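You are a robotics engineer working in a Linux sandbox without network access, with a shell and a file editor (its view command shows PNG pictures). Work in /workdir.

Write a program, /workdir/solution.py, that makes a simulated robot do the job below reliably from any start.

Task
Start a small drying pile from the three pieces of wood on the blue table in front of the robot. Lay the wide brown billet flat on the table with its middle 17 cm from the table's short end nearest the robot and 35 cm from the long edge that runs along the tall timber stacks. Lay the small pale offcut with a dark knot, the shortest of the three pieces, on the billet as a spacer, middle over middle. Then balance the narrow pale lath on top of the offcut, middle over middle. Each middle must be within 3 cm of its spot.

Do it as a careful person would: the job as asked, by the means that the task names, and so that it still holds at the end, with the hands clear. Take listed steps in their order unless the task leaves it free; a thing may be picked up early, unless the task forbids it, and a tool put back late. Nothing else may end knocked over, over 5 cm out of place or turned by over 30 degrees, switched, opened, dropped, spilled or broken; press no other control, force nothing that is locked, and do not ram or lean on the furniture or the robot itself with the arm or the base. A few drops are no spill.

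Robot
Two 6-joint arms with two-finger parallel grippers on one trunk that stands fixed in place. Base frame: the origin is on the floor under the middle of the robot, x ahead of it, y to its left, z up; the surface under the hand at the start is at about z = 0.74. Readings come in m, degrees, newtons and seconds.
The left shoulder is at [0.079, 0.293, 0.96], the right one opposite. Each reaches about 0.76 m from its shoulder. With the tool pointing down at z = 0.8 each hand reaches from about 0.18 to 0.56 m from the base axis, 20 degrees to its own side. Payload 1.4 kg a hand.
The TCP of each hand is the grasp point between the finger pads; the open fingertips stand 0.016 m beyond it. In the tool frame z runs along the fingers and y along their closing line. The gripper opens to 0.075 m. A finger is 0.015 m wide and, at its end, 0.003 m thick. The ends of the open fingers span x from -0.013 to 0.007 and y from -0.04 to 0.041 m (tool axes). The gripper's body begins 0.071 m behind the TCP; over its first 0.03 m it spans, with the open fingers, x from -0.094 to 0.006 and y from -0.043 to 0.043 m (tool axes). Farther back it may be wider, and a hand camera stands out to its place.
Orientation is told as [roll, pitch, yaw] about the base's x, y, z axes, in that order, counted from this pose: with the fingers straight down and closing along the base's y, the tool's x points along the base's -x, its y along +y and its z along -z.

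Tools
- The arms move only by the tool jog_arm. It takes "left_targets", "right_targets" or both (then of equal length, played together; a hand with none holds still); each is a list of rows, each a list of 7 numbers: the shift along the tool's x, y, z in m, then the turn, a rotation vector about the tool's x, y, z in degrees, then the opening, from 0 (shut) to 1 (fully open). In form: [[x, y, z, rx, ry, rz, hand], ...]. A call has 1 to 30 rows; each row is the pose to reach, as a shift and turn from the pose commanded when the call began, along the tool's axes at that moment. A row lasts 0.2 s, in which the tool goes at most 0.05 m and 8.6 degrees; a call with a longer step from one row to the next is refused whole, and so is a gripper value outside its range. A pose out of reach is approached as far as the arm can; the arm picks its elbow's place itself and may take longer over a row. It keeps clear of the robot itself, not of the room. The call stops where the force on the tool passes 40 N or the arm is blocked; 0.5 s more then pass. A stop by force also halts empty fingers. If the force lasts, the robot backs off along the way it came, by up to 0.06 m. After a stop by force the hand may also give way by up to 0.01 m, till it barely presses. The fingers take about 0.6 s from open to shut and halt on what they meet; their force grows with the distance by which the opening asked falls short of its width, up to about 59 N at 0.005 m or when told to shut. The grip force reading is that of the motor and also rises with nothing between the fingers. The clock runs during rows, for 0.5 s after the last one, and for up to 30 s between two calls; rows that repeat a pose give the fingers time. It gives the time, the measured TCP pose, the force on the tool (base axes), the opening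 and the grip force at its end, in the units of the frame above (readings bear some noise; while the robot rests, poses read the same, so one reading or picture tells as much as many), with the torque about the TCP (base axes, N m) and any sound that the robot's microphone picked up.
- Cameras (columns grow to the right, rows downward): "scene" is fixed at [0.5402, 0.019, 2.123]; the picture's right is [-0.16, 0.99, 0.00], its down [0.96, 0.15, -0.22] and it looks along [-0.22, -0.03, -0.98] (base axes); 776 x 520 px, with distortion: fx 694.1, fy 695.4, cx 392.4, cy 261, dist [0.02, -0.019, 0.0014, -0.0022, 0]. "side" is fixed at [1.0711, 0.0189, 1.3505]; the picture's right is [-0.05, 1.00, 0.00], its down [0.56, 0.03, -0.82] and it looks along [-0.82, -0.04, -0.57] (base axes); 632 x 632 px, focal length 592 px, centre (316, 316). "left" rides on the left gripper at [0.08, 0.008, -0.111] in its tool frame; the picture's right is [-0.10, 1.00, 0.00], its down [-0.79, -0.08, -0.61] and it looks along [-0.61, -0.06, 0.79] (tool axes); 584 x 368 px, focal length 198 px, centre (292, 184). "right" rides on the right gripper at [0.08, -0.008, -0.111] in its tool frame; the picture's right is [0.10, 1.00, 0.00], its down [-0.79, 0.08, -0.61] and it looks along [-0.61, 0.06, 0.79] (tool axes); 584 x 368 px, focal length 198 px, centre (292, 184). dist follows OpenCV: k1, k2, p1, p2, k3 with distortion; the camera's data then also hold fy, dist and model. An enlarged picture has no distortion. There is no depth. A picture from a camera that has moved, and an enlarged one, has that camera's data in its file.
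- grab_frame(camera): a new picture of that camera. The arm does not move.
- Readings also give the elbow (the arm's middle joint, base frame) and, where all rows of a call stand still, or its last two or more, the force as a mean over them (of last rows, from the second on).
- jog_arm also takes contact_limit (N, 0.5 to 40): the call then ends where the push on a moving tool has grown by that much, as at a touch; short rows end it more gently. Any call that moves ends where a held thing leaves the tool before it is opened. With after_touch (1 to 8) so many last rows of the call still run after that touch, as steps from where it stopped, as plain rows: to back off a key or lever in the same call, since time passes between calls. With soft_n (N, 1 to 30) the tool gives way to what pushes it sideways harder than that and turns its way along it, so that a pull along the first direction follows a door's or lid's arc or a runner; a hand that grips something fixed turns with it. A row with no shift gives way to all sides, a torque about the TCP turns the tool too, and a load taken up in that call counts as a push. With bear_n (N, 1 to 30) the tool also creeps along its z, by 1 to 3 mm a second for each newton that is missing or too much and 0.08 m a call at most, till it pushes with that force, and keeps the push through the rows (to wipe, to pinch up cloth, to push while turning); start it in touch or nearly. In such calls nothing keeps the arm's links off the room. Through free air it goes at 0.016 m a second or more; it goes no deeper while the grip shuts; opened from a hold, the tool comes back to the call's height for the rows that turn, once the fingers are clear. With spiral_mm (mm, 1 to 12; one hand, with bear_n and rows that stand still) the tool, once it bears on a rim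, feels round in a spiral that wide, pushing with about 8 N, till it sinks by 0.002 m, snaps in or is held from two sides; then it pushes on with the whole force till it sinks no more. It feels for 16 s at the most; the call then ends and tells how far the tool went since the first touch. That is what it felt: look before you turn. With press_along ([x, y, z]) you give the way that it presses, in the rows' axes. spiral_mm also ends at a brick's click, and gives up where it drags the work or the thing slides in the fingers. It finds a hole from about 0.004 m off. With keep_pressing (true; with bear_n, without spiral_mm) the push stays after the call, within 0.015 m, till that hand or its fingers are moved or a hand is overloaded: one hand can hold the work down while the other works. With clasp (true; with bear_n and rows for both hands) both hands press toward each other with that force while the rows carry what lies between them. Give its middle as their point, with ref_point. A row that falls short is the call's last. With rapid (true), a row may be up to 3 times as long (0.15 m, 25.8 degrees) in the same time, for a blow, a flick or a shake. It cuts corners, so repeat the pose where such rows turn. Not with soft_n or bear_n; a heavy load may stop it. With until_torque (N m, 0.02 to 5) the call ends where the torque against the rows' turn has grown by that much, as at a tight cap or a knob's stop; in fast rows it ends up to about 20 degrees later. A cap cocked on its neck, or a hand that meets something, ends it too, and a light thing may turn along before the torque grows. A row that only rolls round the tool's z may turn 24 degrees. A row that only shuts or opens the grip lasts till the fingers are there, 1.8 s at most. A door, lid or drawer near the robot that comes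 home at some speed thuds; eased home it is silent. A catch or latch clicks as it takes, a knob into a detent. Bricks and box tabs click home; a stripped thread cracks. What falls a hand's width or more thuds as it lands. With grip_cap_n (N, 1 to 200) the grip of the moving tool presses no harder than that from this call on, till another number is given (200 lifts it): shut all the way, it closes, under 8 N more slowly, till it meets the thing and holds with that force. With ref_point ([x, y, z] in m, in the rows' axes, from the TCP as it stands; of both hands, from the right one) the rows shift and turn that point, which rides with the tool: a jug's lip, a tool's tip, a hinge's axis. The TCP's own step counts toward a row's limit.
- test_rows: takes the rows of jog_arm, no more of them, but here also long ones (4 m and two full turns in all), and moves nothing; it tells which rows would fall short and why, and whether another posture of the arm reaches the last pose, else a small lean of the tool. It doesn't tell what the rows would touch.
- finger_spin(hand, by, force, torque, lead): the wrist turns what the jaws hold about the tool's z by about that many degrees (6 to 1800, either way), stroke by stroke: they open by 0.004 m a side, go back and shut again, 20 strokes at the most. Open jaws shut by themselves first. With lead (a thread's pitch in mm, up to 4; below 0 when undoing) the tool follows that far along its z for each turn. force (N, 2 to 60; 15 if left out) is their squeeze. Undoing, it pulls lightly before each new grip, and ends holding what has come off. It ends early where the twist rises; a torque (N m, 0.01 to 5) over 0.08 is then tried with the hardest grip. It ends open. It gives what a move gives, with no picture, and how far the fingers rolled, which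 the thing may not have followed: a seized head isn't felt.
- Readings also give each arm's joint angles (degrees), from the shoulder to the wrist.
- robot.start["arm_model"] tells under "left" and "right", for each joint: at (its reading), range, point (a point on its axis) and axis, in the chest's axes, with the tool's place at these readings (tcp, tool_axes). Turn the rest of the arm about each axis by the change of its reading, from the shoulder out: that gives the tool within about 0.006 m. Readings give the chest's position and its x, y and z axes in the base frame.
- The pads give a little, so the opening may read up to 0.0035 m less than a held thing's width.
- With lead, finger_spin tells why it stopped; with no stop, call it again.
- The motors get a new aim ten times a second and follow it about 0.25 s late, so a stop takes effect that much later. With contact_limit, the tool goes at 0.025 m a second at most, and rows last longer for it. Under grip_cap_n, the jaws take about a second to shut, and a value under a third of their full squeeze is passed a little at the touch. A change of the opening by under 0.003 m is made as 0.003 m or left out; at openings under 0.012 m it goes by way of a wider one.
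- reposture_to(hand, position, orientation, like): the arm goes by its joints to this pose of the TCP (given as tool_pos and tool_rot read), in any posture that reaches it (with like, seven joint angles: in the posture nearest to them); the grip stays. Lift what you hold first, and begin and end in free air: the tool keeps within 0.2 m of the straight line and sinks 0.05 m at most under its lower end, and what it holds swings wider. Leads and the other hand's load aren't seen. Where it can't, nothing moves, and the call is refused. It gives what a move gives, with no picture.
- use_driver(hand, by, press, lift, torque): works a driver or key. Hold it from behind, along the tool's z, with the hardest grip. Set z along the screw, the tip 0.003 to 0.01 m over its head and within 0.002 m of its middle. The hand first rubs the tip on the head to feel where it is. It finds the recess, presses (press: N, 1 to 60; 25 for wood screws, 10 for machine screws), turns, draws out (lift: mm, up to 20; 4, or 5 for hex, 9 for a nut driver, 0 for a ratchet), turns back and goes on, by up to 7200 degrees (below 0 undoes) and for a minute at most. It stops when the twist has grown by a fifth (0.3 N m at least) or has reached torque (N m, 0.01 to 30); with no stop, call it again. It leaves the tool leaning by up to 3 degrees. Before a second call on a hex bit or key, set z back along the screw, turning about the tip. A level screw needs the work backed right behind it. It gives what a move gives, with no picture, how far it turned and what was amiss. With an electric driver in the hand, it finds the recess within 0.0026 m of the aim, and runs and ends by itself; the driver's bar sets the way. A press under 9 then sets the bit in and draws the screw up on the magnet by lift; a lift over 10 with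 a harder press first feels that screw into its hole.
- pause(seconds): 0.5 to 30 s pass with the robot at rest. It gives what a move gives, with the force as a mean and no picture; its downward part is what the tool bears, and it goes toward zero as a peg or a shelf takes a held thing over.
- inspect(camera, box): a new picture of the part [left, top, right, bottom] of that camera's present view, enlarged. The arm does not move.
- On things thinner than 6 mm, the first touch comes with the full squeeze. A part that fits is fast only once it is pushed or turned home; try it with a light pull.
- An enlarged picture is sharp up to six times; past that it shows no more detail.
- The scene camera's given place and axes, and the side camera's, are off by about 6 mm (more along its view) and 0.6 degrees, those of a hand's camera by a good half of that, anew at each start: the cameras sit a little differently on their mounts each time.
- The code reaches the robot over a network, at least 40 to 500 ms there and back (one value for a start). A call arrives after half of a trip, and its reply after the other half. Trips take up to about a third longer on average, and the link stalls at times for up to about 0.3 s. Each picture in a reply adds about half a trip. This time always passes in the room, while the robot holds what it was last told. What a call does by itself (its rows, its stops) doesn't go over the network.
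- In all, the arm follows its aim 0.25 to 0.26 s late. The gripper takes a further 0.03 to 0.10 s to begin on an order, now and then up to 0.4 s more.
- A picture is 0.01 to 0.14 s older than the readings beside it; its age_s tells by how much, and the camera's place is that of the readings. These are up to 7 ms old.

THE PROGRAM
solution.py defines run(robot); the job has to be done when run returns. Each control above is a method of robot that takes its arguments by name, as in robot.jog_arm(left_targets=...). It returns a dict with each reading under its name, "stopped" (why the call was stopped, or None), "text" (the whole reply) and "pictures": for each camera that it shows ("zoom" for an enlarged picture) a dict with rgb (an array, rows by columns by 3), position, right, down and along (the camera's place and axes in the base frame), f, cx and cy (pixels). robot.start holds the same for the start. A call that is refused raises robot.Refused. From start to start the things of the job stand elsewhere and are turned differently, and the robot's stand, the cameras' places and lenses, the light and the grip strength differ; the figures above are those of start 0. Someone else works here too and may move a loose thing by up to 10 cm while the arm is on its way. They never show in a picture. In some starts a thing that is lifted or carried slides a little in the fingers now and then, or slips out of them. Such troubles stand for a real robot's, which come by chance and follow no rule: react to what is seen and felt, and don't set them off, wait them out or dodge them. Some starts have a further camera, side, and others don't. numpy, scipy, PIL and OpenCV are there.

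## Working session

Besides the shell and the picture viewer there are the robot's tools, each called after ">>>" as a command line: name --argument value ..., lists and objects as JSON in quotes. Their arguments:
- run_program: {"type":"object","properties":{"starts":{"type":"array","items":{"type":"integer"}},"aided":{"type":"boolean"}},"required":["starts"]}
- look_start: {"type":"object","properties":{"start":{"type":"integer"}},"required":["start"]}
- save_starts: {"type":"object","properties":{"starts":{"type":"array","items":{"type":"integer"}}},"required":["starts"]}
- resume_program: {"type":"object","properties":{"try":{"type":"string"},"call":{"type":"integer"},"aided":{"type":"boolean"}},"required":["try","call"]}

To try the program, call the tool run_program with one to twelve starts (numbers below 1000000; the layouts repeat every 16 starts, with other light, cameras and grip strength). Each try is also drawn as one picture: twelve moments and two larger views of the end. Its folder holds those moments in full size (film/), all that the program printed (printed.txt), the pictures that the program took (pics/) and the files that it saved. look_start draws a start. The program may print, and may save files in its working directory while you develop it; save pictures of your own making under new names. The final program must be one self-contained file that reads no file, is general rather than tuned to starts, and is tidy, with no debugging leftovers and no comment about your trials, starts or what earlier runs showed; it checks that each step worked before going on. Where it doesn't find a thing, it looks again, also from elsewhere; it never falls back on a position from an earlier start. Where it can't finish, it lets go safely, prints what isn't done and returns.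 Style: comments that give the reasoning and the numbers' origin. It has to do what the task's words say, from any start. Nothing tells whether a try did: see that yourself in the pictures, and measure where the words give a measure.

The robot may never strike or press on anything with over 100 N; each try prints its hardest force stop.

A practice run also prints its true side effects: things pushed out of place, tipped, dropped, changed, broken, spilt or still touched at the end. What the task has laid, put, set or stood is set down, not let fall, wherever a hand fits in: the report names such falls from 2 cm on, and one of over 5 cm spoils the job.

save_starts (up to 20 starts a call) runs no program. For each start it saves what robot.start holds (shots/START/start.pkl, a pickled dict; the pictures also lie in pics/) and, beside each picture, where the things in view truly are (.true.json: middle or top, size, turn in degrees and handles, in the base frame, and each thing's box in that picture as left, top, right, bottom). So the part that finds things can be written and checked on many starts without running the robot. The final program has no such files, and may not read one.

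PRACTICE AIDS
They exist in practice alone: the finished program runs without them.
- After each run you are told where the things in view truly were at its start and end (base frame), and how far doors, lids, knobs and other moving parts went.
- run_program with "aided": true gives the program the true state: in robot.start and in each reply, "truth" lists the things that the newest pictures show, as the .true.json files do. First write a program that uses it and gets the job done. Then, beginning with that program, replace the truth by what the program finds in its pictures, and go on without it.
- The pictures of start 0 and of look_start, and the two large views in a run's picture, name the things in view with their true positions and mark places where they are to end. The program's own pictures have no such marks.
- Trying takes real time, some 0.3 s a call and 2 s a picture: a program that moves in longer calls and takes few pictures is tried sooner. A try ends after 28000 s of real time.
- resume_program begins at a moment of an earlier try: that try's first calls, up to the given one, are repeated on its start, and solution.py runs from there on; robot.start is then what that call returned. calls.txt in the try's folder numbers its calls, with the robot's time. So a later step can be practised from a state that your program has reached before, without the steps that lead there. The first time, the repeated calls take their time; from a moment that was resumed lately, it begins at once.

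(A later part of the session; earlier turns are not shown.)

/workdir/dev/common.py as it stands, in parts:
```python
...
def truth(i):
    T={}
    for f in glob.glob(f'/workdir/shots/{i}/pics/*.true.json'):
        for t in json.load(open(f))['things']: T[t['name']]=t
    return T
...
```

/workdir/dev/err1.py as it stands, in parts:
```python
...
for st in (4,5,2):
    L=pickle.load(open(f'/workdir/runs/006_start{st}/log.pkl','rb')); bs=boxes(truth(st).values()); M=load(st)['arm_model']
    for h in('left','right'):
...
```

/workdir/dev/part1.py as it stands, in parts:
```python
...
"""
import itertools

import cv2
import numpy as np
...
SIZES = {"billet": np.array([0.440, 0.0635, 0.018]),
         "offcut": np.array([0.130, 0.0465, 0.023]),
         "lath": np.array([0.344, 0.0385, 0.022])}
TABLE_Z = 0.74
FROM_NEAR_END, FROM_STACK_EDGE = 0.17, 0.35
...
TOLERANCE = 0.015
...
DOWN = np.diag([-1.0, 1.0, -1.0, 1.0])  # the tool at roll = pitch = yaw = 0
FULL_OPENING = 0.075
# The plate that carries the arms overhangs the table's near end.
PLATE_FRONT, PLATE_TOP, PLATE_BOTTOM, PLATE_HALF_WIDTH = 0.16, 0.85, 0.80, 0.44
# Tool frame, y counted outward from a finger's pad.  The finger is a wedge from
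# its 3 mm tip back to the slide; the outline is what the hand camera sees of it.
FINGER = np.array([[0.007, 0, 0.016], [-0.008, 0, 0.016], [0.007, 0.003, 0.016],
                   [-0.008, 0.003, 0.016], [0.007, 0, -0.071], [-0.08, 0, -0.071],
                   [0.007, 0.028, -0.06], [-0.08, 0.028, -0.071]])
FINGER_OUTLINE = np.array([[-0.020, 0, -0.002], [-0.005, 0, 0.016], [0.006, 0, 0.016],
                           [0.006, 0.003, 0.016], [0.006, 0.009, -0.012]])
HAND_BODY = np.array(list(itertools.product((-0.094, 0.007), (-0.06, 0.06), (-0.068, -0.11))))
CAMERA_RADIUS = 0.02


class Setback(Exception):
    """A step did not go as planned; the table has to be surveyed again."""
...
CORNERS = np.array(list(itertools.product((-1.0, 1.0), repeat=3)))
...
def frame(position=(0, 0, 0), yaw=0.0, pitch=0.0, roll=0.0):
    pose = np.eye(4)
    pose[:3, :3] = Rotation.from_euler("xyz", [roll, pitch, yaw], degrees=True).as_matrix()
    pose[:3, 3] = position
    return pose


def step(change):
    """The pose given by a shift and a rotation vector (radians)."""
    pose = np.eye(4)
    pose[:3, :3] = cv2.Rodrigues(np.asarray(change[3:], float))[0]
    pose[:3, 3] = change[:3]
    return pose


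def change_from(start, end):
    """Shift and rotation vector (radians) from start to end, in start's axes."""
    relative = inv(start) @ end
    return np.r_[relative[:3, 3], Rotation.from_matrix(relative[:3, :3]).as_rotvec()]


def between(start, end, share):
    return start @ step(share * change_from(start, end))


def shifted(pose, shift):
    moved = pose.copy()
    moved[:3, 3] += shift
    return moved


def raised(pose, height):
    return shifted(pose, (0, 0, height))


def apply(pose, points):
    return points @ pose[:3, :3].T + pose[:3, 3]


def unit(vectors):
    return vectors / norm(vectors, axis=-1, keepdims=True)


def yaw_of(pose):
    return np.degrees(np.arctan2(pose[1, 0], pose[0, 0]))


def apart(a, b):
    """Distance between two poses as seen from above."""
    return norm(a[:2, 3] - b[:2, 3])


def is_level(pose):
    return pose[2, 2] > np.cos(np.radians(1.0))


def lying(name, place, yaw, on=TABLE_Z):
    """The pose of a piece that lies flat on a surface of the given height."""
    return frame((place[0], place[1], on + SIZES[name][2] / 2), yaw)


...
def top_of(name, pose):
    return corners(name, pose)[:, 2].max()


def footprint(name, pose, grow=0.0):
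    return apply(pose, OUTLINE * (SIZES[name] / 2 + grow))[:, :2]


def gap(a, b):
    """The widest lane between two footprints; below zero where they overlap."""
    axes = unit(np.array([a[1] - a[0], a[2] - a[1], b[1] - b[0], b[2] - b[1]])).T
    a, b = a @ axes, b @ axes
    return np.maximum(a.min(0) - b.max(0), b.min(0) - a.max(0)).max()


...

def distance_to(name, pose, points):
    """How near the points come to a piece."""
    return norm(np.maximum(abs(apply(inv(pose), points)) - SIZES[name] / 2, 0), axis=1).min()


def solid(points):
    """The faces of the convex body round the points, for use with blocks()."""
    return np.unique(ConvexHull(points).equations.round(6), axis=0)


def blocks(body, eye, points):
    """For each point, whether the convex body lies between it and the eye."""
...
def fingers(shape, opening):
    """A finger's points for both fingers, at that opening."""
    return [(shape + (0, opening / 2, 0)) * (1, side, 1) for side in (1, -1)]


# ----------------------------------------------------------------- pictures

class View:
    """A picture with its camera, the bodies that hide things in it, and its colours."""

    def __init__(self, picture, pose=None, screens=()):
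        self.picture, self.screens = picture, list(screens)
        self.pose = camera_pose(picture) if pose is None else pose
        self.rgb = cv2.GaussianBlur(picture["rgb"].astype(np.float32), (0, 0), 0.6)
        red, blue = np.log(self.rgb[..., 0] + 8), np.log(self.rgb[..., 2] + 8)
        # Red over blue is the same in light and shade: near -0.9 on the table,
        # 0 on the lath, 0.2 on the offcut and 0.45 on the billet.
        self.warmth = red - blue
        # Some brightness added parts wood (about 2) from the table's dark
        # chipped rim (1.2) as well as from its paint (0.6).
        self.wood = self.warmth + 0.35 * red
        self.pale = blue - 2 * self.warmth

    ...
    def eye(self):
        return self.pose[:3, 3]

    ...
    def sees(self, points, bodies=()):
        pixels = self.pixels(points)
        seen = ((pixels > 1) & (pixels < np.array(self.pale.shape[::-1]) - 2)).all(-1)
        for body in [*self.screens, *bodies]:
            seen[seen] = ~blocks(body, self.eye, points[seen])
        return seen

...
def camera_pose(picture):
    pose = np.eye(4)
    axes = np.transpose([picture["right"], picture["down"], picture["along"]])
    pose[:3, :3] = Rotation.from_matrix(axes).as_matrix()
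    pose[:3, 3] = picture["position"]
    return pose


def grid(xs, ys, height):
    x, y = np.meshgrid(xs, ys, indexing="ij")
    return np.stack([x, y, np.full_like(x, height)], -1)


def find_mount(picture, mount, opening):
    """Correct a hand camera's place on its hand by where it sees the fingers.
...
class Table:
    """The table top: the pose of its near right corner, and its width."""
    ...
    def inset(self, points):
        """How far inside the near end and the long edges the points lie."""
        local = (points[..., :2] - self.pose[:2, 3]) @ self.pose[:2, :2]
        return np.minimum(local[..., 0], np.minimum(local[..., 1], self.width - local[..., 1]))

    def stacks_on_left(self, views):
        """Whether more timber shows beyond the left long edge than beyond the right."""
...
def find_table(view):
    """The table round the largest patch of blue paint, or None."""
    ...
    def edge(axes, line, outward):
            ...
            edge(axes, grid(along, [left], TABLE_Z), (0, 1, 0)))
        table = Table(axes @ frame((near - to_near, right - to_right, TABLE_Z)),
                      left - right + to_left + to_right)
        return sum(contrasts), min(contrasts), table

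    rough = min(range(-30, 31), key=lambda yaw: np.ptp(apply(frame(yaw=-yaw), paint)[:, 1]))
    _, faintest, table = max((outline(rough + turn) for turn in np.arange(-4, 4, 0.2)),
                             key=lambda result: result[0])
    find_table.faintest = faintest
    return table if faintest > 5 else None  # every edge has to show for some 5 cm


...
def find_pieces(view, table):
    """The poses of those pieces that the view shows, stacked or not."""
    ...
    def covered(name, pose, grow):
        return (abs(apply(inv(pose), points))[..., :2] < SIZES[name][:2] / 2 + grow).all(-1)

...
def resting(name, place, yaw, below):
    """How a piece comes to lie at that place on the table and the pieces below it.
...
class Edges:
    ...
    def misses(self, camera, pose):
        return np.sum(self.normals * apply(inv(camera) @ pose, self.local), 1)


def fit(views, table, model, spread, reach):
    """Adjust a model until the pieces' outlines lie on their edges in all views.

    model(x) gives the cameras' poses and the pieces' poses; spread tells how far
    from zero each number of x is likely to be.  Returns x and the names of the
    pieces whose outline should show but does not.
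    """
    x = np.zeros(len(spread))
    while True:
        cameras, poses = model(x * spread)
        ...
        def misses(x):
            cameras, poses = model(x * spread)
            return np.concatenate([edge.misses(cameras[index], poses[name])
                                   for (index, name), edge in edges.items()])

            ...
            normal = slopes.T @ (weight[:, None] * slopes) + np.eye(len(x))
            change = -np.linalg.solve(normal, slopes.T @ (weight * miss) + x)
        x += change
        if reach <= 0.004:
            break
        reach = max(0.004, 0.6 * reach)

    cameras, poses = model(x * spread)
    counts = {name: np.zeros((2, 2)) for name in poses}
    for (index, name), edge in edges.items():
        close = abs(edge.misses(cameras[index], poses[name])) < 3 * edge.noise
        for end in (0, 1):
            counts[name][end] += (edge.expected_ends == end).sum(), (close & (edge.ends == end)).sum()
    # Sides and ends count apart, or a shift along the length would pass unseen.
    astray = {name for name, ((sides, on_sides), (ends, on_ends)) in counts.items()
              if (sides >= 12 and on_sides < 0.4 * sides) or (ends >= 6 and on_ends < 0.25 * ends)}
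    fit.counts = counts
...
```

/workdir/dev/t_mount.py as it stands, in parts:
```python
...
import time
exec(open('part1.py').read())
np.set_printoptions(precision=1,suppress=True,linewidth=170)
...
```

```bash
cd /workdir/dev; python3 - <<'EOF'
s=open('part1.py').read()
s=s.replace('''FINGER_OUTLINE = np.array([[-0.020, 0, -0.002], [-0.005, 0, 0.016], [0.006, 0, 0.016],
                           [0.006, 0.003, 0.016], [0.006, 0.009, -0.012]])
HAND_BODY = np.array(list(itertools.product((-0.094, 0.007), (-0.06, 0.06), (-0.068, -0.11))))
CAMERA_RADIUS = 0.02
''','''FINGER_OUTLINE = np.array([[-0.021, 0, -0.0055], [-0.006, 0, 0.0125], [0.005, 0, 0.0125],
                           [0.005, 0.003, 0.0125], [0.005, 0.009, -0.0155]])
HAND_BODY = np.array(list(itertools.product((-0.094, 0.007), (-0.06, 0, 0.06), (-0.068, -0.11))))
CAMERA_BODY = np.array(list(itertools.product((0.06, 0.1), (-0.025, 0.025), (-0.093, -0.13))))
''')
s=s.replace('''PLATE_FRONT, PLATE_TOP, PLATE_BOTTOM, PLATE_HALF_WIDTH = 0.16, 0.85, 0.80, 0.44
''','''PLATE_MIDDLE, PLATE_SIZE = np.array([0.02, 0, 0.825]), np.array([0.28, 0.88, 0.05])
''')
s=s.replace('''    """A picture with its camera, the bodies that hide things in it, and its colours."""

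    def __init__(self, picture, pose=None, screens=()):
        self.picture, self.screens = picture, list(screens)
        self.pose = camera_pose(picture) if pose is None else pose
''','''    """A picture with its camera, the bodies that hide things in it, and its colours."""

    def __init__(self, picture, pose, screens=()):
        self.picture, self.pose = picture, pose
        # Kept in the camera's frame: a hand's fingers go with its camera's pose.
        self.screens = [solid(apply(inv(pose), points)) for points in screens]
''')
s=s.replace('''        for body in [*self.screens, *bodies]:
            seen[seen] = ~blocks(body, self.eye, points[seen])
''','''        for body in self.screens:
            seen[seen] = ~blocks(body, np.zeros(3), apply(inv(self.pose), points[seen]))
        for body in bodies:
            seen[seen] = ~blocks(body, self.eye, points[seen])
''')
s=s.replace('''def distance_to(name, pose, points):
    """How near the points come to a piece."""
    return norm(np.maximum(abs(apply(inv(pose), points)) - SIZES[name] / 2, 0), axis=1).min()


''','')
s=s.replace('''def apply(pose, points):
    return points @ pose[:3, :3].T + pose[:3, 3]
''','''def apply(pose, points):
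    """The points, given in a pose's frame; for a stack of poses, one set each."""
    if pose.ndim == 2:
        return points @ pose[:3, :3].T + pose[:3, 3]
    return points @ pose[:, :3, :3].transpose(0, 2, 1) + pose[:, None, :3, 3]
''')
s=s.replace("moved[:3, 3] += shift","moved[..., :3, 3] += shift")
s=s.replace("import itertools\n","import itertools\nfrom collections import Counter, namedtuple\n")
s=s.replace("    find_table.faintest = faintest\n","")
a=s.index("    counts = {name: np.zeros((2, 2)) for name in poses}")
s=s[:a]+'''    return x * spread, {name for (index, name), edge in edges.items()
                        if edge.refutes(cameras[index], poses[name])}
'''
s=s.replace('''        return np.sum(self.normals * apply(inv(camera) @ pose, self.local), 1)
''','''        return np.sum(self.normals * apply(inv(camera) @ pose, self.local), 1)

    def refutes(self, camera, pose):
        """Whether too little of the outline that should show lies on an edge.

        Sides and ends count apart, or a shift along the length would pass unseen.
        """
        close = abs(self.misses(camera, pose)) < 3 * self.noise
        sides, ends = (~self.expected_ends).sum(), self.expected_ends.sum()
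        return ((sides >= 15 and (close & ~self.ends).sum() < 0.4 * sides)
                or (ends >= 6 and (close & self.ends).sum() < 0.25 * ends))
''')
open('part1.py','w').write(s)
EOF
cat > part2.py <<'EOF'


# ----------------------------------------------------------------- the arms

# From robot.start["arm_model"]: the shoulder's distance from the arm's upright
# axis, the links' lengths, and the point in the tool frame where the last two
# axes meet.  The elbow's reading is 13.8 degrees more than its bend.
SHOULDER_OFFSET, UPPER_ARM, FOREARM, WRIST_LINK = 0.02, 0.264, 0.252, 0.074
WRIST = np.array([-0.044, 0, -0.1665])
ELBOW_OFFSET = 13.8
TRAVEL_Z = 0.93  # the fingertips pass 6 cm over the plate and 11 cm over the pile
# Metres and degrees a row: 80 % of the limit when empty, half of that with a
# load, and 4 cm a second where the hand may touch something.
BRISK, LADEN, CREEP = (0.04, 7.0), (0.02, 3.5), (0.008, 2.0)


def hand_points(opening):
    """Points all over the hand, in the tool frame."""
    edges = [np.linspace(finger[:4], finger[4:], 8).reshape(-1, 3)
             for finger in fingers(FINGER, opening)]
    return np.vstack([*edges, HAND_BODY, CAMERA_BODY])


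def swollen(points, margin):
    return (np.reshape(points, (-1, 1, 3)) + margin * CORNERS).reshape(-1, 3)


class Arm:
    """One arm: its readings, its reach, and how far its hand is from where it is read.

    The readings miss the hand by some millimetres and degrees.  That drift changes
    only slowly from pose to pose, so it is carried along and renewed at each look.
    """

    def __init__(self, robot, side):
        self.robot, self.side = robot, side
        start, outward = robot.start, 1 if side == "left" else -1
        self.limits = np.array(start["arm_model"][side]["range"])
        base, shoulder = np.array(start["arm_model"][side]["point"])[:2] + start["chest position"]
        self.base = np.r_[base[:2], shoulder[2]]
        # Beside the table, where the arm hides none of it from above.
        self.rest = frame((0.26, 0.53 * outward, TRAVEL_Z), -30 * outward) @ DOWN
        # Over the table's near end, where the hand's camera sees most of it.
        self.lookout = frame((0.3, 0.12 * outward, 0.96), -15 * outward) @ DOWN
        self.turn, self.shift = np.eye(3), np.zeros(3)
        self.grip = 1.0  # the opening asked for
        self.load, self.in_hand = None, None
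        self.note(start)
        picture = start["pictures"][side]
        self.given_mount = inv(self.read) @ camera_pose(picture)
        self.mount = find_mount(picture, self.given_mount, self.opening)

    def note(self, reply):
        self.read = frame(reply[f"{self.side}_tool_pos"], *reply[f"{self.side}_tool_rot"][::-1]) @ DOWN
        self.opening = reply[f"{self.side}_grip_width"]
        self.elbow = np.array(reply[f"{self.side}_elbow"])

    @property
    def pose(self):
        pose = shifted(self.read, self.shift)
        pose[:3, :3] = self.turn @ pose[:3, :3]
        return pose

    def seen_at(self, pose):
        self.turn = pose[:3, :3] @ self.read[:3, :3].T
        self.shift = pose[:3, 3] - self.read[:3, 3]

    def as_read(self, poses):
        read = shifted(poses, -self.shift)
        read[..., :3, :3] = self.turn.T @ read[..., :3, :3]
        return read

    def holds(self, name):
        """Whether the shut jaws stand as far apart as the piece is wide."""
        return -0.008 < self.opening - SIZES[name][1] < 0.005  # the pads give up to 3.5 mm

    def screens(self, own_camera):
        """The convex bodies of hand and arm, with a margin for what is not modelled."""
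        parts = [*fingers(FINGER, self.opening), HAND_BODY]
        if own_camera:
            return [swollen(apply(self.pose, part), 0.002) for part in parts]
        wrist = apply(self.pose, WRIST)
        joints = [self.base + self.shift, self.elbow + self.shift,
                  wrist - WRIST_LINK * self.pose[:3, 2], wrist + 0.06 * self.pose[:3, 2]]
        return ([swollen(apply(self.pose, part), 0.012) for part in (*parts, CAMERA_BODY)]
                + [swollen(link, 0.055) for link in zip(joints, joints[1:])])

    def slack(self, read):
        """For each pose as read, the degrees left to the nearest joint limit."""
        x, y, z, tcp = np.moveaxis(read[:, :3], -1, 0)
        wrist = tcp + read[:, :3, :3] @ WRIST - self.base
        out = unit(wrist * (1, 1, 0))
        across = np.cross((0, 0, 1), out)
        link = unit(z - np.sum(z * across, 1)[:, None] * across)
        pivot = wrist - WRIST_LINK * link
        ahead, up = np.sum(pivot * out, 1) - SHOULDER_OFFSET, pivot[:, 2]
        bend = np.arccos(np.clip((ahead ** 2 + up ** 2 - UPPER_ARM ** 2 - FOREARM ** 2)
                                 / (2 * UPPER_ARM * FOREARM), -1, 1))
        shoulder = np.degrees(np.arctan2(ahead, up) - np.arctan2(
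            FOREARM * np.sin(bend), UPPER_ARM + FOREARM * np.cos(bend)))
        elbow = np.degrees(bend) + ELBOW_OFFSET
        pitch = 180 - shoulder - elbow - np.degrees(np.arctan2(np.sum(link * out, 1), -link[:, 2]))
        axis = np.cross(link, across)
        roll = np.degrees(np.arctan2(np.sum(y * axis, 1), -np.sum(x * axis, 1)))
        angles, (low, high) = np.c_[shoulder, elbow, pitch, roll], self.limits[[1, 3, 4, 6]].T
        # An elbow bent by 30 degrees leaves 17 mm of reach for corrections.
        return np.minimum(np.minimum(angles - low, high - angles).min(1) - 5, np.degrees(bend) - 30)

    def ease(self, tools, obstacles, shape):
        """For each tool pose, the least room left, in degrees at the joints and in
        millimetres round the shape; below zero where the pose will not do."""
        read = self.as_read(tools)
        to_plate = norm(np.maximum(abs(apply(read, shape) - PLATE_MIDDLE) - PLATE_SIZE / 2, 0), axis=-1)
        room = np.minimum(self.slack(read), 1000 * to_plate.min(1) - 14)  # the hand's drift at most
        for name, pose in obstacles.items():
            outside = abs(apply(inv(pose) @ tools, shape)) - SIZES[name] / 2
            beside = np.where(outside[..., 2] < 0.001, outside[..., :2].max(-1), np.inf)
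            room = np.minimum(room, 1000 * beside.min(1) - 6)
        return room

    def jog(self, rows, **options):
        reply = self.robot.jog_arm(**{f"{self.side}_targets": rows}, **options)
        self.note(reply)
        if reply["stopped"]:
            raise Setback(f"the {self.side} arm stopped: {reply['stopped']}")

    def set_grip(self, opening):
        self.grip = opening
        self.jog([[0.0] * 6 + [opening]] * 2)

    def follow(self, poses, pace, **options):
        """Go through the poses.  The rows are counted from where the hand is read, so
        they take out whatever the soft joints have left it short of its last command."""
        path = [self.read]
        for goal in self.as_read(np.array(poses)):
            start = path[-1]
            change = change_from(start, goal)
            count = int(max(norm(change[:3]) / pace[0], np.degrees(norm(change[3:])) / pace[1])) + 1
            path += [between(start, goal, (row + 1) / count) for row in range(count)]
        for first in range(1, len(path), 29):
            start = self.read if first == 1 else path[first - 1]
            changes = [change_from(start, pose) for pose in path[first:first + 29]]
            rows = [[*change[:3].tolist(), *np.degrees(change[3:]).tolist(), self.grip]
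                    for change in changes]
            self.jog(rows + rows[-1:], **options)

    def settle(self, pose, tolerance, pace=LADEN):
        """Go to a pose in free air, again and again until the joints' friction gives."""
        for _ in range(5):
            change = change_from(self.pose, pose)
            if norm(change[:3]) < tolerance and np.degrees(norm(change[3:])) < 1.5:
                return
            self.follow([pose], pace)
        if norm(self.pose[:3, 3] - pose[:3, 3]) > 0.01:
            raise Setback(f"the {self.side} hand does not get to its place")

    def touch_down(self, pose):
        """Lower the hand towards a pose until it is borne, and return how far above.

        The force reading drowns in the joints' friction, but the arm gives 1 mm a
        newton: where the hand stays behind for two steps, it presses with some 6 N.
        """
        heights = [self.pose[2, 3]]
        while len(heights) < 4 or heights[-3] - heights[-1] > 0.0025:
            above = heights[-1] - pose[2, 3]
            if above < -0.025 or len(heights) > 30:
                raise Setback("nothing is there to bear the hand")
            self.follow([raised(pose, above - 0.004)], CREEP)
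            heights.append(self.pose[2, 3])
        return heights[-1] - pose[2, 3]

    def park(self):
        """Go straight up, slowly at first as the fingers are beside wood, then to rest."""
        if self.pose[2, 3] < TRAVEL_Z - 0.09:
            self.follow([raised(self.pose, 0.035)], CREEP)
        if norm(self.pose[:3, 3] - self.rest[:3, 3]) > 0.04:
            self.grip = 1.0
            self.follow([at_travel_height(self.pose), self.rest], BRISK)


def at_travel_height(pose):
    return raised(pose, TRAVEL_Z - pose[2, 3])


# ----------------------------------------------------------------- planning

# A piece is carried to the target, or drawn there with shut fingertips on its top.
# The hold is the tool's pose in the piece's frame; the way names it for the tally
# of failures.
Move = namedtuple("Move", "cost name arm hold target carried way")
HOVER = 0.09  # from here the hand's camera has a piece and its surroundings in view
CLEARANCE = 0.025  # a long piece that hangs 5 degrees askew still passes over
# Tilting the hand about its closing line keeps the jaws square to the piece.  Tips
# outward lengthen the reach until the camera nears the wood; tips inward lift the
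# camera over the plate.
PITCHES = (0, -10, 10, -18, 18, -25)


def hold_at(place, yaw, pitch):
    """The tool's pose with its lowest fingertip corner at the height of the place."""
    tool = frame(yaw=yaw, pitch=pitch) @ DOWN
    return shifted(tool, np.asarray(place) - (0, 0, apply(tool, FINGER)[:, 2].min()))


def without(pieces, *names):
    return {name: pose for name, pose in pieces.items() if name not in names}


def room_round(name, pose, others):
    outline = footprint(name, pose)
    return min([gap(outline, footprint(other, others[other])) for other in others], default=1.0)


def turn_between(start, end):
    return (yaw_of(end) - yaw_of(start) + 180) % 360 - 180


def route(name, start, end, others):
    """The poses that carry a piece level from start to end, no higher than need be."""
    turn = turn_between(start, end)
    count = int(max(apart(start, end) / LADEN[0], abs(turn) / LADEN[1]) * 1.2) + 2
    flat = [lying(name, start[:2, 3] + share * (end - start)[:2, 3], yaw_of(start) + share * turn)
            for share in np.linspace(0, 1, count)]
    ground = np.full(count, TABLE_Z)
    for other, pose in others.items():
        near = [room_round(name, waypoint, {other: pose}) < 0.03 for waypoint in flat]
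        ground[near] = np.maximum(ground[near], top_of(other, pose))
    # Climb 8 mm a step, and be up a step early because the arm trails its command.
    steps_off = np.maximum(abs(np.subtract.outer(range(count), range(count))) - 1, 0)
    heights = (ground - 0.008 * steps_off).max(1) + CLEARANCE
    return np.array([raised(waypoint, height - TABLE_Z) for waypoint, height in zip(flat, heights)])


class Planner:
    """Chooses the next move, given where the pieces lie."""

    def __init__(self, arms, table, spot):
        self.arms, self.table, self.spot = arms, table, spot
        self.failures = Counter()

    def base_of(self, name, pieces):
        """The middle of the surface that a piece belongs on, and the pieces under it."""
        under = list(SIZES)[:list(SIZES).index(name)]
        return (raised(pieces[under[-1]], SIZES[under[-1]][2] / 2) if under else self.spot), under

    def covering(self, name, pieces):
        """The pieces that lie on this one."""
        return [other for other, pose in without(pieces, name).items()
                if pose[2, 3] > pieces[name][2, 3] + 0.004
                and room_round(name, pieces[name], {other: pose}) < 0]

    def open_steps(self, pieces):
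        """The pieces from the first one on that does not lie as it should."""
        for index, name in enumerate(SIZES):
            pose, (base, _) = pieces[name], self.base_of(name, pieces)
            # A piece that was good is not dug out again for a millimetre of noise.
            tolerance = TOLERANCE + 0.006 * bool(self.covering(name, pieces))
            if not (is_level(pose) and apart(pose, base) < tolerance
                    and abs(pose[2, 3] - SIZES[name][2] / 2 - base[2, 3]) < 0.003):
                return list(SIZES)[index:]
        return []

    def on_pile(self, name, pieces):
        """A piece's free places on the pile, with their costs.  Best is the billet
        square across the table, the offcut across it and the lath along it."""
        base, under = self.base_of(name, pieces)
        best = yaw_of(pieces["billet"]) + 90 * (name == "offcut") if under else yaw_of(self.spot) + 90
        places = []
        for turn in range(-90, 90, 15) if under else range(-40, 41, 5):
            pose = lying(name, base[:2, 3], best + turn, base[2, 3])
            if (room_round(name, pose, without(pieces, name, *under)) > 0.02
                    and (under or self.table.inset(footprint(name, pose)).min() > 0)):
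                places += [(pose, abs(turn) / 40), (pose @ frame(yaw=180), abs(turn) / 40)]
        return places

    def on_table(self, name, pieces):
        """A piece's free places on the table, the roomier and nearer the cheaper."""
        others, start = without(pieces, name), pieces[name]
        site = {"billet": lying("billet", self.spot[:2, 3], yaw_of(self.spot) + 90)}
        places = []
        for place in apply(self.table.pose, grid(np.arange(0.08, 0.5, 0.05),
                                                 np.arange(0.08, self.table.width, 0.065), 0)).reshape(-1, 3):
            for turn in (0, -45, 45, -90, 90):
                pose = lying(name, place, yaw_of(start) + turn)
                room = room_round(name, pose, others)
                if name != "billet":
                    room = min(room, room_round(name, pose, site))
                if (room > 0.03 and apart(pose, start) > 0.03
                        and self.table.inset(footprint(name, pose)).min() > 0.02):
                    places.append((pose, 0.05 / min(room, 0.1) + 2 * apart(pose, start)))
        return places

    def ease(self, arm, tools, others, opening):
        """The least room on the way down from travelling height to each tool pose."""
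        heights = (0, 0.03, 0.06, HOVER, 0.13)
        stack = np.concatenate([raised(tools, height) for height in heights])
        return arm.ease(stack, others, hand_points(opening)).reshape(len(heights), -1).min(0)

    def priced(self, move, ease):
        """The move with what tight room, a tilted hand and earlier failures add."""
        return move._replace(cost=move.cost + 10 / (5 + ease) + abs(move.way[-1]) / 30
                             + 0.5 * self.failures[move.way])

    def carries(self, name, pieces, places):
        """The ways to grip a piece at its middle and lay it in one of the places."""
        if not places or self.covering(name, pieces):
            return []
        start, others, moves = pieces[name], without(pieces, name), []
        targets = np.array([pose for pose, _ in places])
        for arm, yaw, pitch in itertools.product(self.arms, (0, 180), PITCHES):
            # The tips stay a third of the thickness above the underside, so that they
            # touch neither the table nor the piece on which this one is laid.
            hold = hold_at((0, 0, -SIZES[name][2] / 5), yaw, pitch)
            at_start = self.ease(arm, (start @ hold)[None], others, FULL_OPENING)[0]
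            if at_start > 0:
                eases = np.minimum(self.ease(arm, targets @ hold, others, FULL_OPENING), at_start)
                moves += [self.priced(Move(cost + abs(turn_between(start, target)) / 300, name, arm,
                                           hold, target, True, (name, arm.side, yaw, pitch)), ease)
                          for (target, cost), ease in zip(places, eases) if ease > 0]
        return sorted(moves, key=lambda move: move.cost)

    def draws(self, name, pieces):
        """The ways to slide a piece that lies where the open hand cannot get at it."""
        start, others, moves = pieces[name], without(pieces, name), []
        if start[2, 3] > TABLE_Z + SIZES[name][2] or not is_level(start):
            return []
        for heading, distance in itertools.product(np.radians(range(0, 360, 30)), (0.05, 0.08, 0.11)):
            along = np.array([np.cos(heading), np.sin(heading), 0])
            swept = [start @ frame(share * distance * along) for share in np.linspace(0.25, 1.25, 5)]
            if (min(room_round(name, pose, others) for pose in swept) < 0.01
                    or self.table.inset(footprint(name, swept[-1])).min() < 0):
                continue
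            # Pulled from ahead of its middle and in line with it, a piece trails straight.
            lead = 1 / max(abs(along[0]) / (0.35 * SIZES[name][0]), abs(along[1]) / (0.2 * SIZES[name][1]))
            for arm, pitch in itertools.product(self.arms, PITCHES[:4]):
                hold = hold_at(lead * along + (0, 0, SIZES[name][2] / 2), -yaw_of(start), pitch)
                ease = self.ease(arm, np.array([start, swept[-1]]) @ hold, others, 0).min()
                if ease > 0:
                    moves.append(self.priced(Move(1 + 3 * distance, name, arm, hold, swept[3], False,
                                                  (name, arm.side, "draw", pitch)), ease))
        return moves

    def first_passable(self, moves, pieces):
        """The first of the moves whose whole way is in reach and clear of the plate."""
        for move in moves:
            arm, start = move.arm, pieces[move.name]
            above = at_travel_height(start @ move.hold)
            tools = np.array([between(arm.rest, above, share) for share in np.linspace(0, 1, 10)])
            if arm.slack(arm.as_read(tools)).min() < 0:
                continue
            if not move.carried:
                return move
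            others = without(pieces, move.name)
            tools = route(move.name, start, move.target, others) @ move.hold
            load = apply(inv(move.hold), CORNERS * SIZES[move.name] / 2)
            if arm.ease(tools, others, np.vstack([hand_points(SIZES[move.name][1]), load])).min() > 0:
                return move
        return None

    def onto_pile(self, name, pieces):
        return self.first_passable(self.carries(name, pieces, self.on_pile(name, pieces)), pieces)

    def aside(self, name, pieces):
        return self.first_passable(self.carries(name, pieces, self.on_table(name, pieces)), pieces)

    def preparation(self, name, pieces):
        """The best move of a piece after which it can go onto the pile."""
        by_target = {}
        for move in sorted(self.draws(name, pieces) + self.carries(name, pieces, self.on_table(name, pieces)),
                           key=lambda move: move.cost):
            by_target.setdefault(move.target.round(4).tobytes(), move)
        options = []
        for move in list(by_target.values())[:80]:
            sequel = self.onto_pile(name, {**pieces, name: move.target})
            if sequel:
                options.append(move._replace(cost=move.cost + sequel.cost))
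        return self.first_passable(sorted(options, key=lambda move: move.cost), pieces)

    def next_move(self, pieces):
        name, *later = self.open_steps(pieces)
        if self.covering(name, pieces):
            return self.aside(max(later + self.covering(name, pieces), key=lambda n: pieces[n][2, 3]), pieces)
        move = self.onto_pile(name, pieces) or self.preparation(name, pieces)
        # Failing that, another piece is in the way: take the one that crowds it most.
        site = lying(name, self.base_of(name, pieces)[0][:2, 3], yaw_of(self.spot) + 90)
        for other in sorted(later, key=lambda other: min(
                room_round(name, pose, {other: pieces[other]}) for pose in (pieces[name], site))):
            move = move or self.aside(other, pieces) or self.first_passable(
                sorted(self.draws(other, pieces), key=lambda move: move.cost), pieces)
        return move


# ------------------------------------------------------------ doing the job

def spread(shift, turn):
    return np.r_[np.broadcast_to(shift, 3), np.radians(np.broadcast_to(turn, 3))]


# How far off the hand's pose may be (m, degrees) and how far to search for edges:
# before the first look, after a long move, and after a short one.
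Doubt = namedtuple("Doubt", "hand reach")
UNSEEN = Doubt(spread(0.01, 2.5), 0.04)
TRAVELLED = Doubt(spread(0.005, 1.2), 0.025)
NUDGED = Doubt(spread(0.0015, 0.4), 0.01)
# The same for a piece: a flat one can only slide and turn on its support, and
# one in the jaws can only move in their plane.
FLAT = spread((0.004, 0.004, 1e-4), (0.01, 0.01, 1.5))
LEANING = spread(0.004, 3.0)
GRIPPED = spread((0.008, 0.0007, 0.002), (0.7, 2.0, 0.7))
ROUNDS = 16  # three moves do the job; the rest are for making room and for mishaps


class Job:
    def __init__(self, robot):
        self.robot = robot
        self.arms = [Arm(robot, side) for side in ("left", "right")]
        self.table, self.planner, self.pieces = None, None, {}

    def view(self, camera, picture=None):
        picture = picture or self.robot.grab_frame(camera=camera)["pictures"][camera]
        pose, screens = camera_pose(picture), [PLATE_MIDDLE + CORNERS * PLATE_SIZE / 2]
        for arm in self.arms:
            if arm.side == camera:
                arm.read = pose @ inv(arm.given_mount)  # fresher than the last move's
                pose = arm.pose @ arm.mount
            screens += arm.screens(arm.side == camera)
        return View(picture, pose, screens)

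    def match(self, views, pieces, reach, arm=None, doubt=np.zeros(6)):
        """Fit the pieces, and the hand that took the first view, to the views.

        Returns the hand's pose, the pieces' poses and the pieces that are not there.
        """
        cameras = [view.pose for view in views]
        load = arm and arm.load

        def model(x):
            hand = arm and arm.pose @ step(x[:6])
            poses = {name: (hand @ arm.in_hand if name == load else pose) @ step(change)
                     for (name, pose), change in zip(pieces.items(), x[6:].reshape(-1, 6))}
            return ([hand @ arm.mount, *cameras[1:]] if arm else cameras), poses

        spreads = [GRIPPED if name == load else FLAT if is_level(pose) else LEANING
                   for name, pose in pieces.items()]
        x, astray = fit(views, self.table, model, np.concatenate([doubt, *spreads]), reach)
        return arm and arm.pose @ step(x[:6]), model(x)[1], astray

    def look(self, arm, doubt):
        """Renew what is known of the hand and the pieces, from its camera and from above."""
        views = [self.view(arm.side), self.view("scene")]
        hand, pieces, astray = self.match(views, self.pieces, doubt.reach, arm, doubt.hand)
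        if astray:
            raise Setback(f"not where it should be: {', '.join(sorted(astray))}")
        arm.seen_at(hand)
        self.pieces = pieces
        if arm.load:
            arm.in_hand = inv(hand) @ pieces[arm.load]

    def viewpoints(self):
        """Views of the table: from above, and then from wherever else there is one."""
        yield self.view("scene")
        if "side" in self.robot.start["pictures"]:
            yield self.view("side")
        for arm in self.arms:
            arm.follow([arm.lookout], BRISK)
            view = self.view(arm.side)
            arm.park()
            yield view

    def survey(self):
        """Find the table and all pieces, with both arms out of the way."""
        for arm in self.arms:
            arm.park()
        expected, found = self.pieces, {}
        for view in self.viewpoints():
            self.table = self.table or find_table(view)
            if not self.table:
                continue
            if expected:
                # What is still where it was left is known even if mostly covered.
                _, pieces, astray = self.match([view], expected, 0.015)
                expected, found = {}, without(pieces, *astray)
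            if len(found) < len(SIZES):
                _, pieces, astray = self.match([view], {**find_pieces(view, self.table), **found}, 0.012)
                found = {**without(pieces, *astray), **found}
            if len(found) == len(SIZES):
                self.pieces = {}
                for name in sorted(found, key=lambda name: found[name][2, 3]):
                    self.lay(name, found[name])
                return
        self.pieces = {}
        raise Setback("cannot find the " + (" and the ".join(without(SIZES, *found)) if self.table else "table"))

    def lay(self, name, pose):
        """Note a piece as lying there, on whatever is under it."""
        self.pieces[name] = resting(name, pose[:2, 3], yaw_of(pose), without(self.pieces, name))

    def take_bearings(self, first_views):
        """Fix the pile's spot, and get each hand's drift from its first picture."""
        on_left = self.table.stacks_on_left([self.view("scene"), *(view for view, _ in first_views)])
        across = self.table.width - FROM_STACK_EDGE if on_left else FROM_STACK_EDGE
        self.planner = Planner(self.arms, self.table, self.table.pose @ frame((FROM_NEAR_END, across, 0)))
        for arm, (view, read) in zip(self.arms, first_views):
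            parked, arm.read = arm.read, read
            hand, _, astray = self.match([view], self.pieces, UNSEEN.reach, arm, UNSEEN.hand)
            if len(astray) < 2:
                arm.seen_at(hand)
            arm.read = parked

    def approach(self, move, grip):
        """Bring the fingertips 12 mm over the piece, exactly above the hold."""
        arm, name = move.arm, move.name
        arm.grip = grip
        tool = self.pieces[name] @ move.hold
        arm.follow([at_travel_height(tool), raised(tool, HOVER)], BRISK)
        self.look(arm, Doubt(TRAVELLED.hand, UNSEEN.reach))
        low = SIZES[name][2] / 2 + 0.012 - apply(move.hold, FINGER)[:, 2].min()
        arm.settle(raised(self.pieces[name] @ move.hold, low), 0.003)
        self.look(arm, Doubt(NUDGED.hand * 2, 0.015))
        arm.settle(raised(self.pieces[name] @ move.hold, low), 0.0015, CREEP)

    def pick(self, move):
        arm, name = move.arm, move.name
        self.approach(move, 1.0)
        tool = self.pieces[name] @ move.hold
        arm.follow([tool], CREEP)
        # A fingertip that lands on the wood stops the hand some 13 mm too high.
        if arm.pose[2, 3] - tool[2, 3] > 0.008:
            raise Setback(f"the fingers do not get round the {name}")
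        self.look(arm, NUDGED)
        tool = self.pieces[name] @ move.hold
        if abs(arm.pose[2, 3] - tool[2, 3]) > 0.002:
            arm.follow([tool], CREEP)
        arm.set_grip(0.0)
        if not arm.holds(name):
            raise Setback(f"the jaws shut to {arm.opening:.3f} m, which is not the {name}")
        # The jaws square and centre the piece; along their plane it stays as it lay.
        offset = change_from(arm.pose @ inv(move.hold), self.pieces[name]) * (1, 0, 1, 0, 1, 0)
        arm.load, arm.in_hand = name, inv(move.hold) @ step(offset)

    def check_load(self, arm, doubt):
        if not arm.holds(arm.load):
            raise Setback(f"the {arm.load} has slipped out of the fingers")
        self.look(arm, doubt)

    def convey(self, arm, target):
        """Carry the load to just above the target."""
        start = arm.pose @ arm.in_hand
        poses = route(arm.load, start, target, without(self.pieces, arm.load)) @ inv(arm.in_hand)
        arm.follow(poses, LADEN)

    def release(self, arm):
        """Take the pressure off, so that the hand does not spring, and let go."""
        arm.follow([raised(arm.pose, 0.006)], CREEP)
        self.lay(arm.load, arm.pose @ arm.in_hand)
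        arm.load = None
        arm.set_grip(1.0)

    def carry(self, move):
        arm, name = move.arm, move.name
        origin = self.pieces[name]
        # The target goes with the piece under it, which each look measures anew.
        base, _ = self.planner.base_of(name, self.pieces)
        piled = apart(base, move.target) < 0.001

        def target():
            now, _ = self.planner.base_of(name, self.pieces)
            return shifted(move.target, piled * (now - base)[:3, 3])

        self.pick(move)
        try:
            arm.follow([raised(arm.pose, CLEARANCE)], CREEP)
            self.check_load(arm, Doubt(NUDGED.hand * 2, TRAVELLED.reach))
            self.convey(arm, target())
            self.check_load(arm, TRAVELLED)
            arm.settle(raised(target(), 0.015) @ inv(arm.in_hand), 0.002, CREEP)
            self.check_load(arm, NUDGED)
            if abs(arm.touch_down(target() @ inv(arm.in_hand))) > 0.012:
                raise Setback(f"the {name} comes to rest at the wrong height")
        except Setback:
            self.put_back(arm, origin)
            raise
        self.release(arm)

    def put_back(self, arm, origin):
        """If the load is still in the hand, set it down where it came from."""
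        if arm.holds(arm.load):
            self.convey(arm, origin)
            arm.touch_down(origin @ inv(arm.in_hand))
            self.release(arm)

    def draw(self, move):
        """Slide a piece with the shut fingertips, whose rubber grips better than the paint."""
        arm, name = move.arm, move.name
        shift = (move.target - self.pieces[name])[:3, 3]
        self.approach(move, 0.0)
        if abs(arm.touch_down(self.pieces[name] @ move.hold)) > 0.01:
            raise Setback(f"the fingertips do not meet the {name}")
        end, commanded = arm.pose[:3, 3] + shift, arm.pose[:3, 3]
        for _ in range(4):
            # The wrist bends and the fingertips trail by centimetres, so go on for the rest.
            rest = (end - arm.pose[:3, 3]) @ unit(shift)
            if rest < 0.01:
                break
            commanded = commanded + rest * unit(shift)
            arm.follow([shifted(arm.pose, rest * unit(shift))], CREEP, bear_n=10,
                       press_along=(-arm.pose[2, :3]).tolist())
        # Unbend the wrist before lifting, or the fingers would flick over the wood.
        arm.follow([shifted(arm.pose, 0.7 * (arm.pose[:3, 3] - commanded) * (1, 1, 0) + (0, 0, 0.01))], CREEP)
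        self.pieces[name] = shifted(self.pieces[name], shift)

    def let_go(self):
        """Open any hand that is still shut on something."""
        for arm in self.arms:
            if arm.load and arm.holds(arm.load):
                arm.touch_down(arm.pose @ arm.in_hand)
            if arm.grip < 1 and (arm.load or arm.opening > 0.01):
                arm.set_grip(1.0)
            arm.load = None

    def run(self):
        """Work until the pile stands; return what is left undone."""
        first_views = [(self.view(arm.side, self.robot.start["pictures"][arm.side]), arm.read)
                       for arm in self.arms]
        undone = list(SIZES)
        for rounds_left in range(ROUNDS, -1, -1):
            move = None
            try:
                self.let_go()
                self.survey()
                if not self.planner:
                    self.take_bearings(first_views)
                undone = self.planner.open_steps(self.pieces)
                if not undone or not rounds_left:
                    break
                move = self.planner.next_move(self.pieces)
                if not move:
                    print(f"There is no way to get the {undone[0]} to its place.")
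                    break
                (self.carry if move.carried else self.draw)(move)
            except (Setback, self.robot.Refused) as trouble:
                print(f"Looking again: {trouble}.")
                if move:
                    self.planner.failures[move.way] += 1
        return undone


def run(robot):
    undone = Job(robot).run()
    print(f"Not done: the {' and the '.join(undone)} not laid." if undone else "The pile stands.")
EOF
cat > t_plan.py <<'EOF'
from common import *
import time,sys
exec(open('part1.py').read()+open('part2.py').read())
np.set_printoptions(precision=3,suppress=True,linewidth=170)
NM={'wide wooden billet':'billet','wooden offcut':'offcut','short pale lath':'lath'}
class R: pass
r=R(); r.start=load(0)
arms=[Arm(r,s) for s in ('left','right')]
print([a.slack(a.read[None]) for a in arms],[a.slack(np.array([a.rest,a.lookout])) for a in arms])
def simulate(P,tb,spot,verbose=True):
    pl=Planner(arms,tb,spot); out=[]
    for k in range(10):
        if not pl.open_steps(P): return True,out
        t=time.time(); m=pl.next_move(P)
        if not m: return False,out
        out.append('%s%s %s c%.1f ->(%.2f,%.2f,%d) %.0fs'%(m.name[0],'' if m.carried else ' DRAW',m.way[1][0]+str(m.way[2:]),m.cost,*m.target[:2,3],yaw_of(m.target),time.time()-t))
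        P[m.name]=m.target
    return False,out
def layout(i):
    T=truth(i); g=T['far table top']['top']
    return {NM[n]:lying(NM[n],T[n]['centre'],T[n]['yaw']+90) for n in NM},Table(frame((g[0]-.17,g[1]-.343,.74)),.686),frame((g[0],g[1]+.005,.74))
if __name__=='__main__':
  for i in range(16):
    ok,out=simulate(*layout(i)); print(i,ok,' | '.join(out))
EOF
python3 t_plan.py
```

```text
[array([9.688]), array([11.734])] [array([17.991, 10.015]), array([17.991, 10.015])]
0 True b DRAW l('draw', 10) c2.8 ->(0.27,0.04,-89) 1s | b r(180, 0) c0.6 ->(0.37,-0.02,-90) 0s | o l(180, -10) c0.9 ->(0.37,-0.02,179) 0s | l r(180, -10) c1.2 ->(0.37,-0.02,-90) 0s
1 True b r(180, 0) c1.4 ->(0.32,-0.07,-120) 0s | o l(180, -10) c1.0 ->(0.32,-0.07,149) 0s | l r(180, 0) c0.8 ->(0.32,-0.07,-120) 0s
2 True b r(180, 0) c1.2 ->(0.37,-0.02,-65) 0s | o l(180, -10) c1.1 ->(0.37,-0.02,-155) 0s | l r(180, 0) c0.9 ->(0.37,-0.02,114) 0s
3 True l r(180, 0) c1.8 ->(0.53,-0.26,89) 0s | b DRAW r('draw', 10) c2.3 ->(0.26,-0.18,-90) 1s | b r(180, 0) c0.4 ->(0.37,-0.12,-90) 0s | o l(180, 10) c4.1 ->(0.28,0.06,89) 1s | o r(0, 0) c1.1 ->(0.37,-0.12,0) 0s | l DRAW r('draw', -18) c2.6 ->(0.49,-0.29,89) 1s | l r(0, 0) c0.6 ->(0.37,-0.12,89) 0s
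4 True b r(180, -10) c0.8 ->(0.42,-0.02,-90) 0s | o l(180, -18) c1.2 ->(0.42,-0.02,179) 0s | l r(180, -18) c1.4 ->(0.42,-0.02,-90) 0s
5 True b r(180, 0) c0.7 ->(0.42,-0.07,-90) 0s | o l(180, -25) c2.0 ->(0.42,-0.07,164) 0s | l r(180, -18) c1.3 ->(0.42,-0.07,-90) 0s
6 True b r(180, 0) c0.7 ->(0.37,-0.12,-90) 0s | o r(0, 18) c2.7 ->(0.37,-0.12,149) 0s | l r(180, 0) c0.9 ->(0.37,-0.12,-90) 0s
7 True b r(180, 0) c0.4 ->(0.37,-0.07,-90) 0s | o l(180, -25) c1.2 ->(0.37,-0.07,179) 0s | l r(180, -10) c1.1 ->(0.37,-0.07,-90) 0s
8 False b r(180, -10) c0.8 ->(0.37,-0.07,-90) 0s | o l(180, -25) c1.2 ->(0.37,-0.07,179) 0s
9 True b DRAW r('draw', 10) c2.5 ->(0.27,-0.09,-90) 0s | b r(180, 0) c0.4 ->(0.32,-0.07,-90) 0s | o DRAW l('draw', 0) c2.6 ->(0.38,0.22,180) 0s | o l(180, -10) c1.0 ->(0.32,-0.07,179) 0s | l r(180, 0) c2.4 ->(0.48,-0.21,89) 2s | l r(0, 0) c0.5 ->(0.32,-0.07,89) 0s
10 True b l(0, -18) c1.9 ->(0.47,0.03,-65) 0s | o l(180, -25) c1.5 ->(0.47,0.03,-155) 0s | l DRAW r('draw', -10) c5.4 ->(0.56,-0.28,180) 0s | l r(180, -25) c3.5 ->(0.47,0.03,-125) 0s
11 True b r(180, 0) c1.5 ->(0.37,-0.07,-90) 0s | o l(180, -25) c1.2 ->(0.37,-0.07,179) 0s | l r(180, -10) c1.1 ->(0.37,-0.07,-90) 0s
12 True b r(180, 0) c0.4 ->(0.37,-0.07,-90) 0s | o l(180, 10) c2.1 ->(0.37,-0.07,14) 0s | l r(180, 0) c1.0 ->(0.37,-0.07,-90) 0s
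13 True b r(180, -10) c1.9 ->(0.42,-0.02,-130) 0s | o l(180, -18) c1.2 ->(0.42,-0.02,140) 0s | l r(180, -25) c1.5 ->(0.42,-0.02,-130) 0s
14 True b r(180, 0) c1.5 ->(0.37,-0.07,-90) 0s | o l(180, -25) c1.2 ->(0.37,-0.07,179) 0s | l r(180, -10) c1.1 ->(0.37,-0.07,-90) 0s
15 True b DRAW r('draw', 10) c3.3 ->(0.26,-0.07,-90) 1s | b r(180, 0) c1.3 ->(0.37,-0.07,-120) 0s | o l(180, -18) c1.3 ->(0.37,-0.07,149) 0s | l r(180, -10) c1.0 ->(0.37,-0.07,-120) 0s
```

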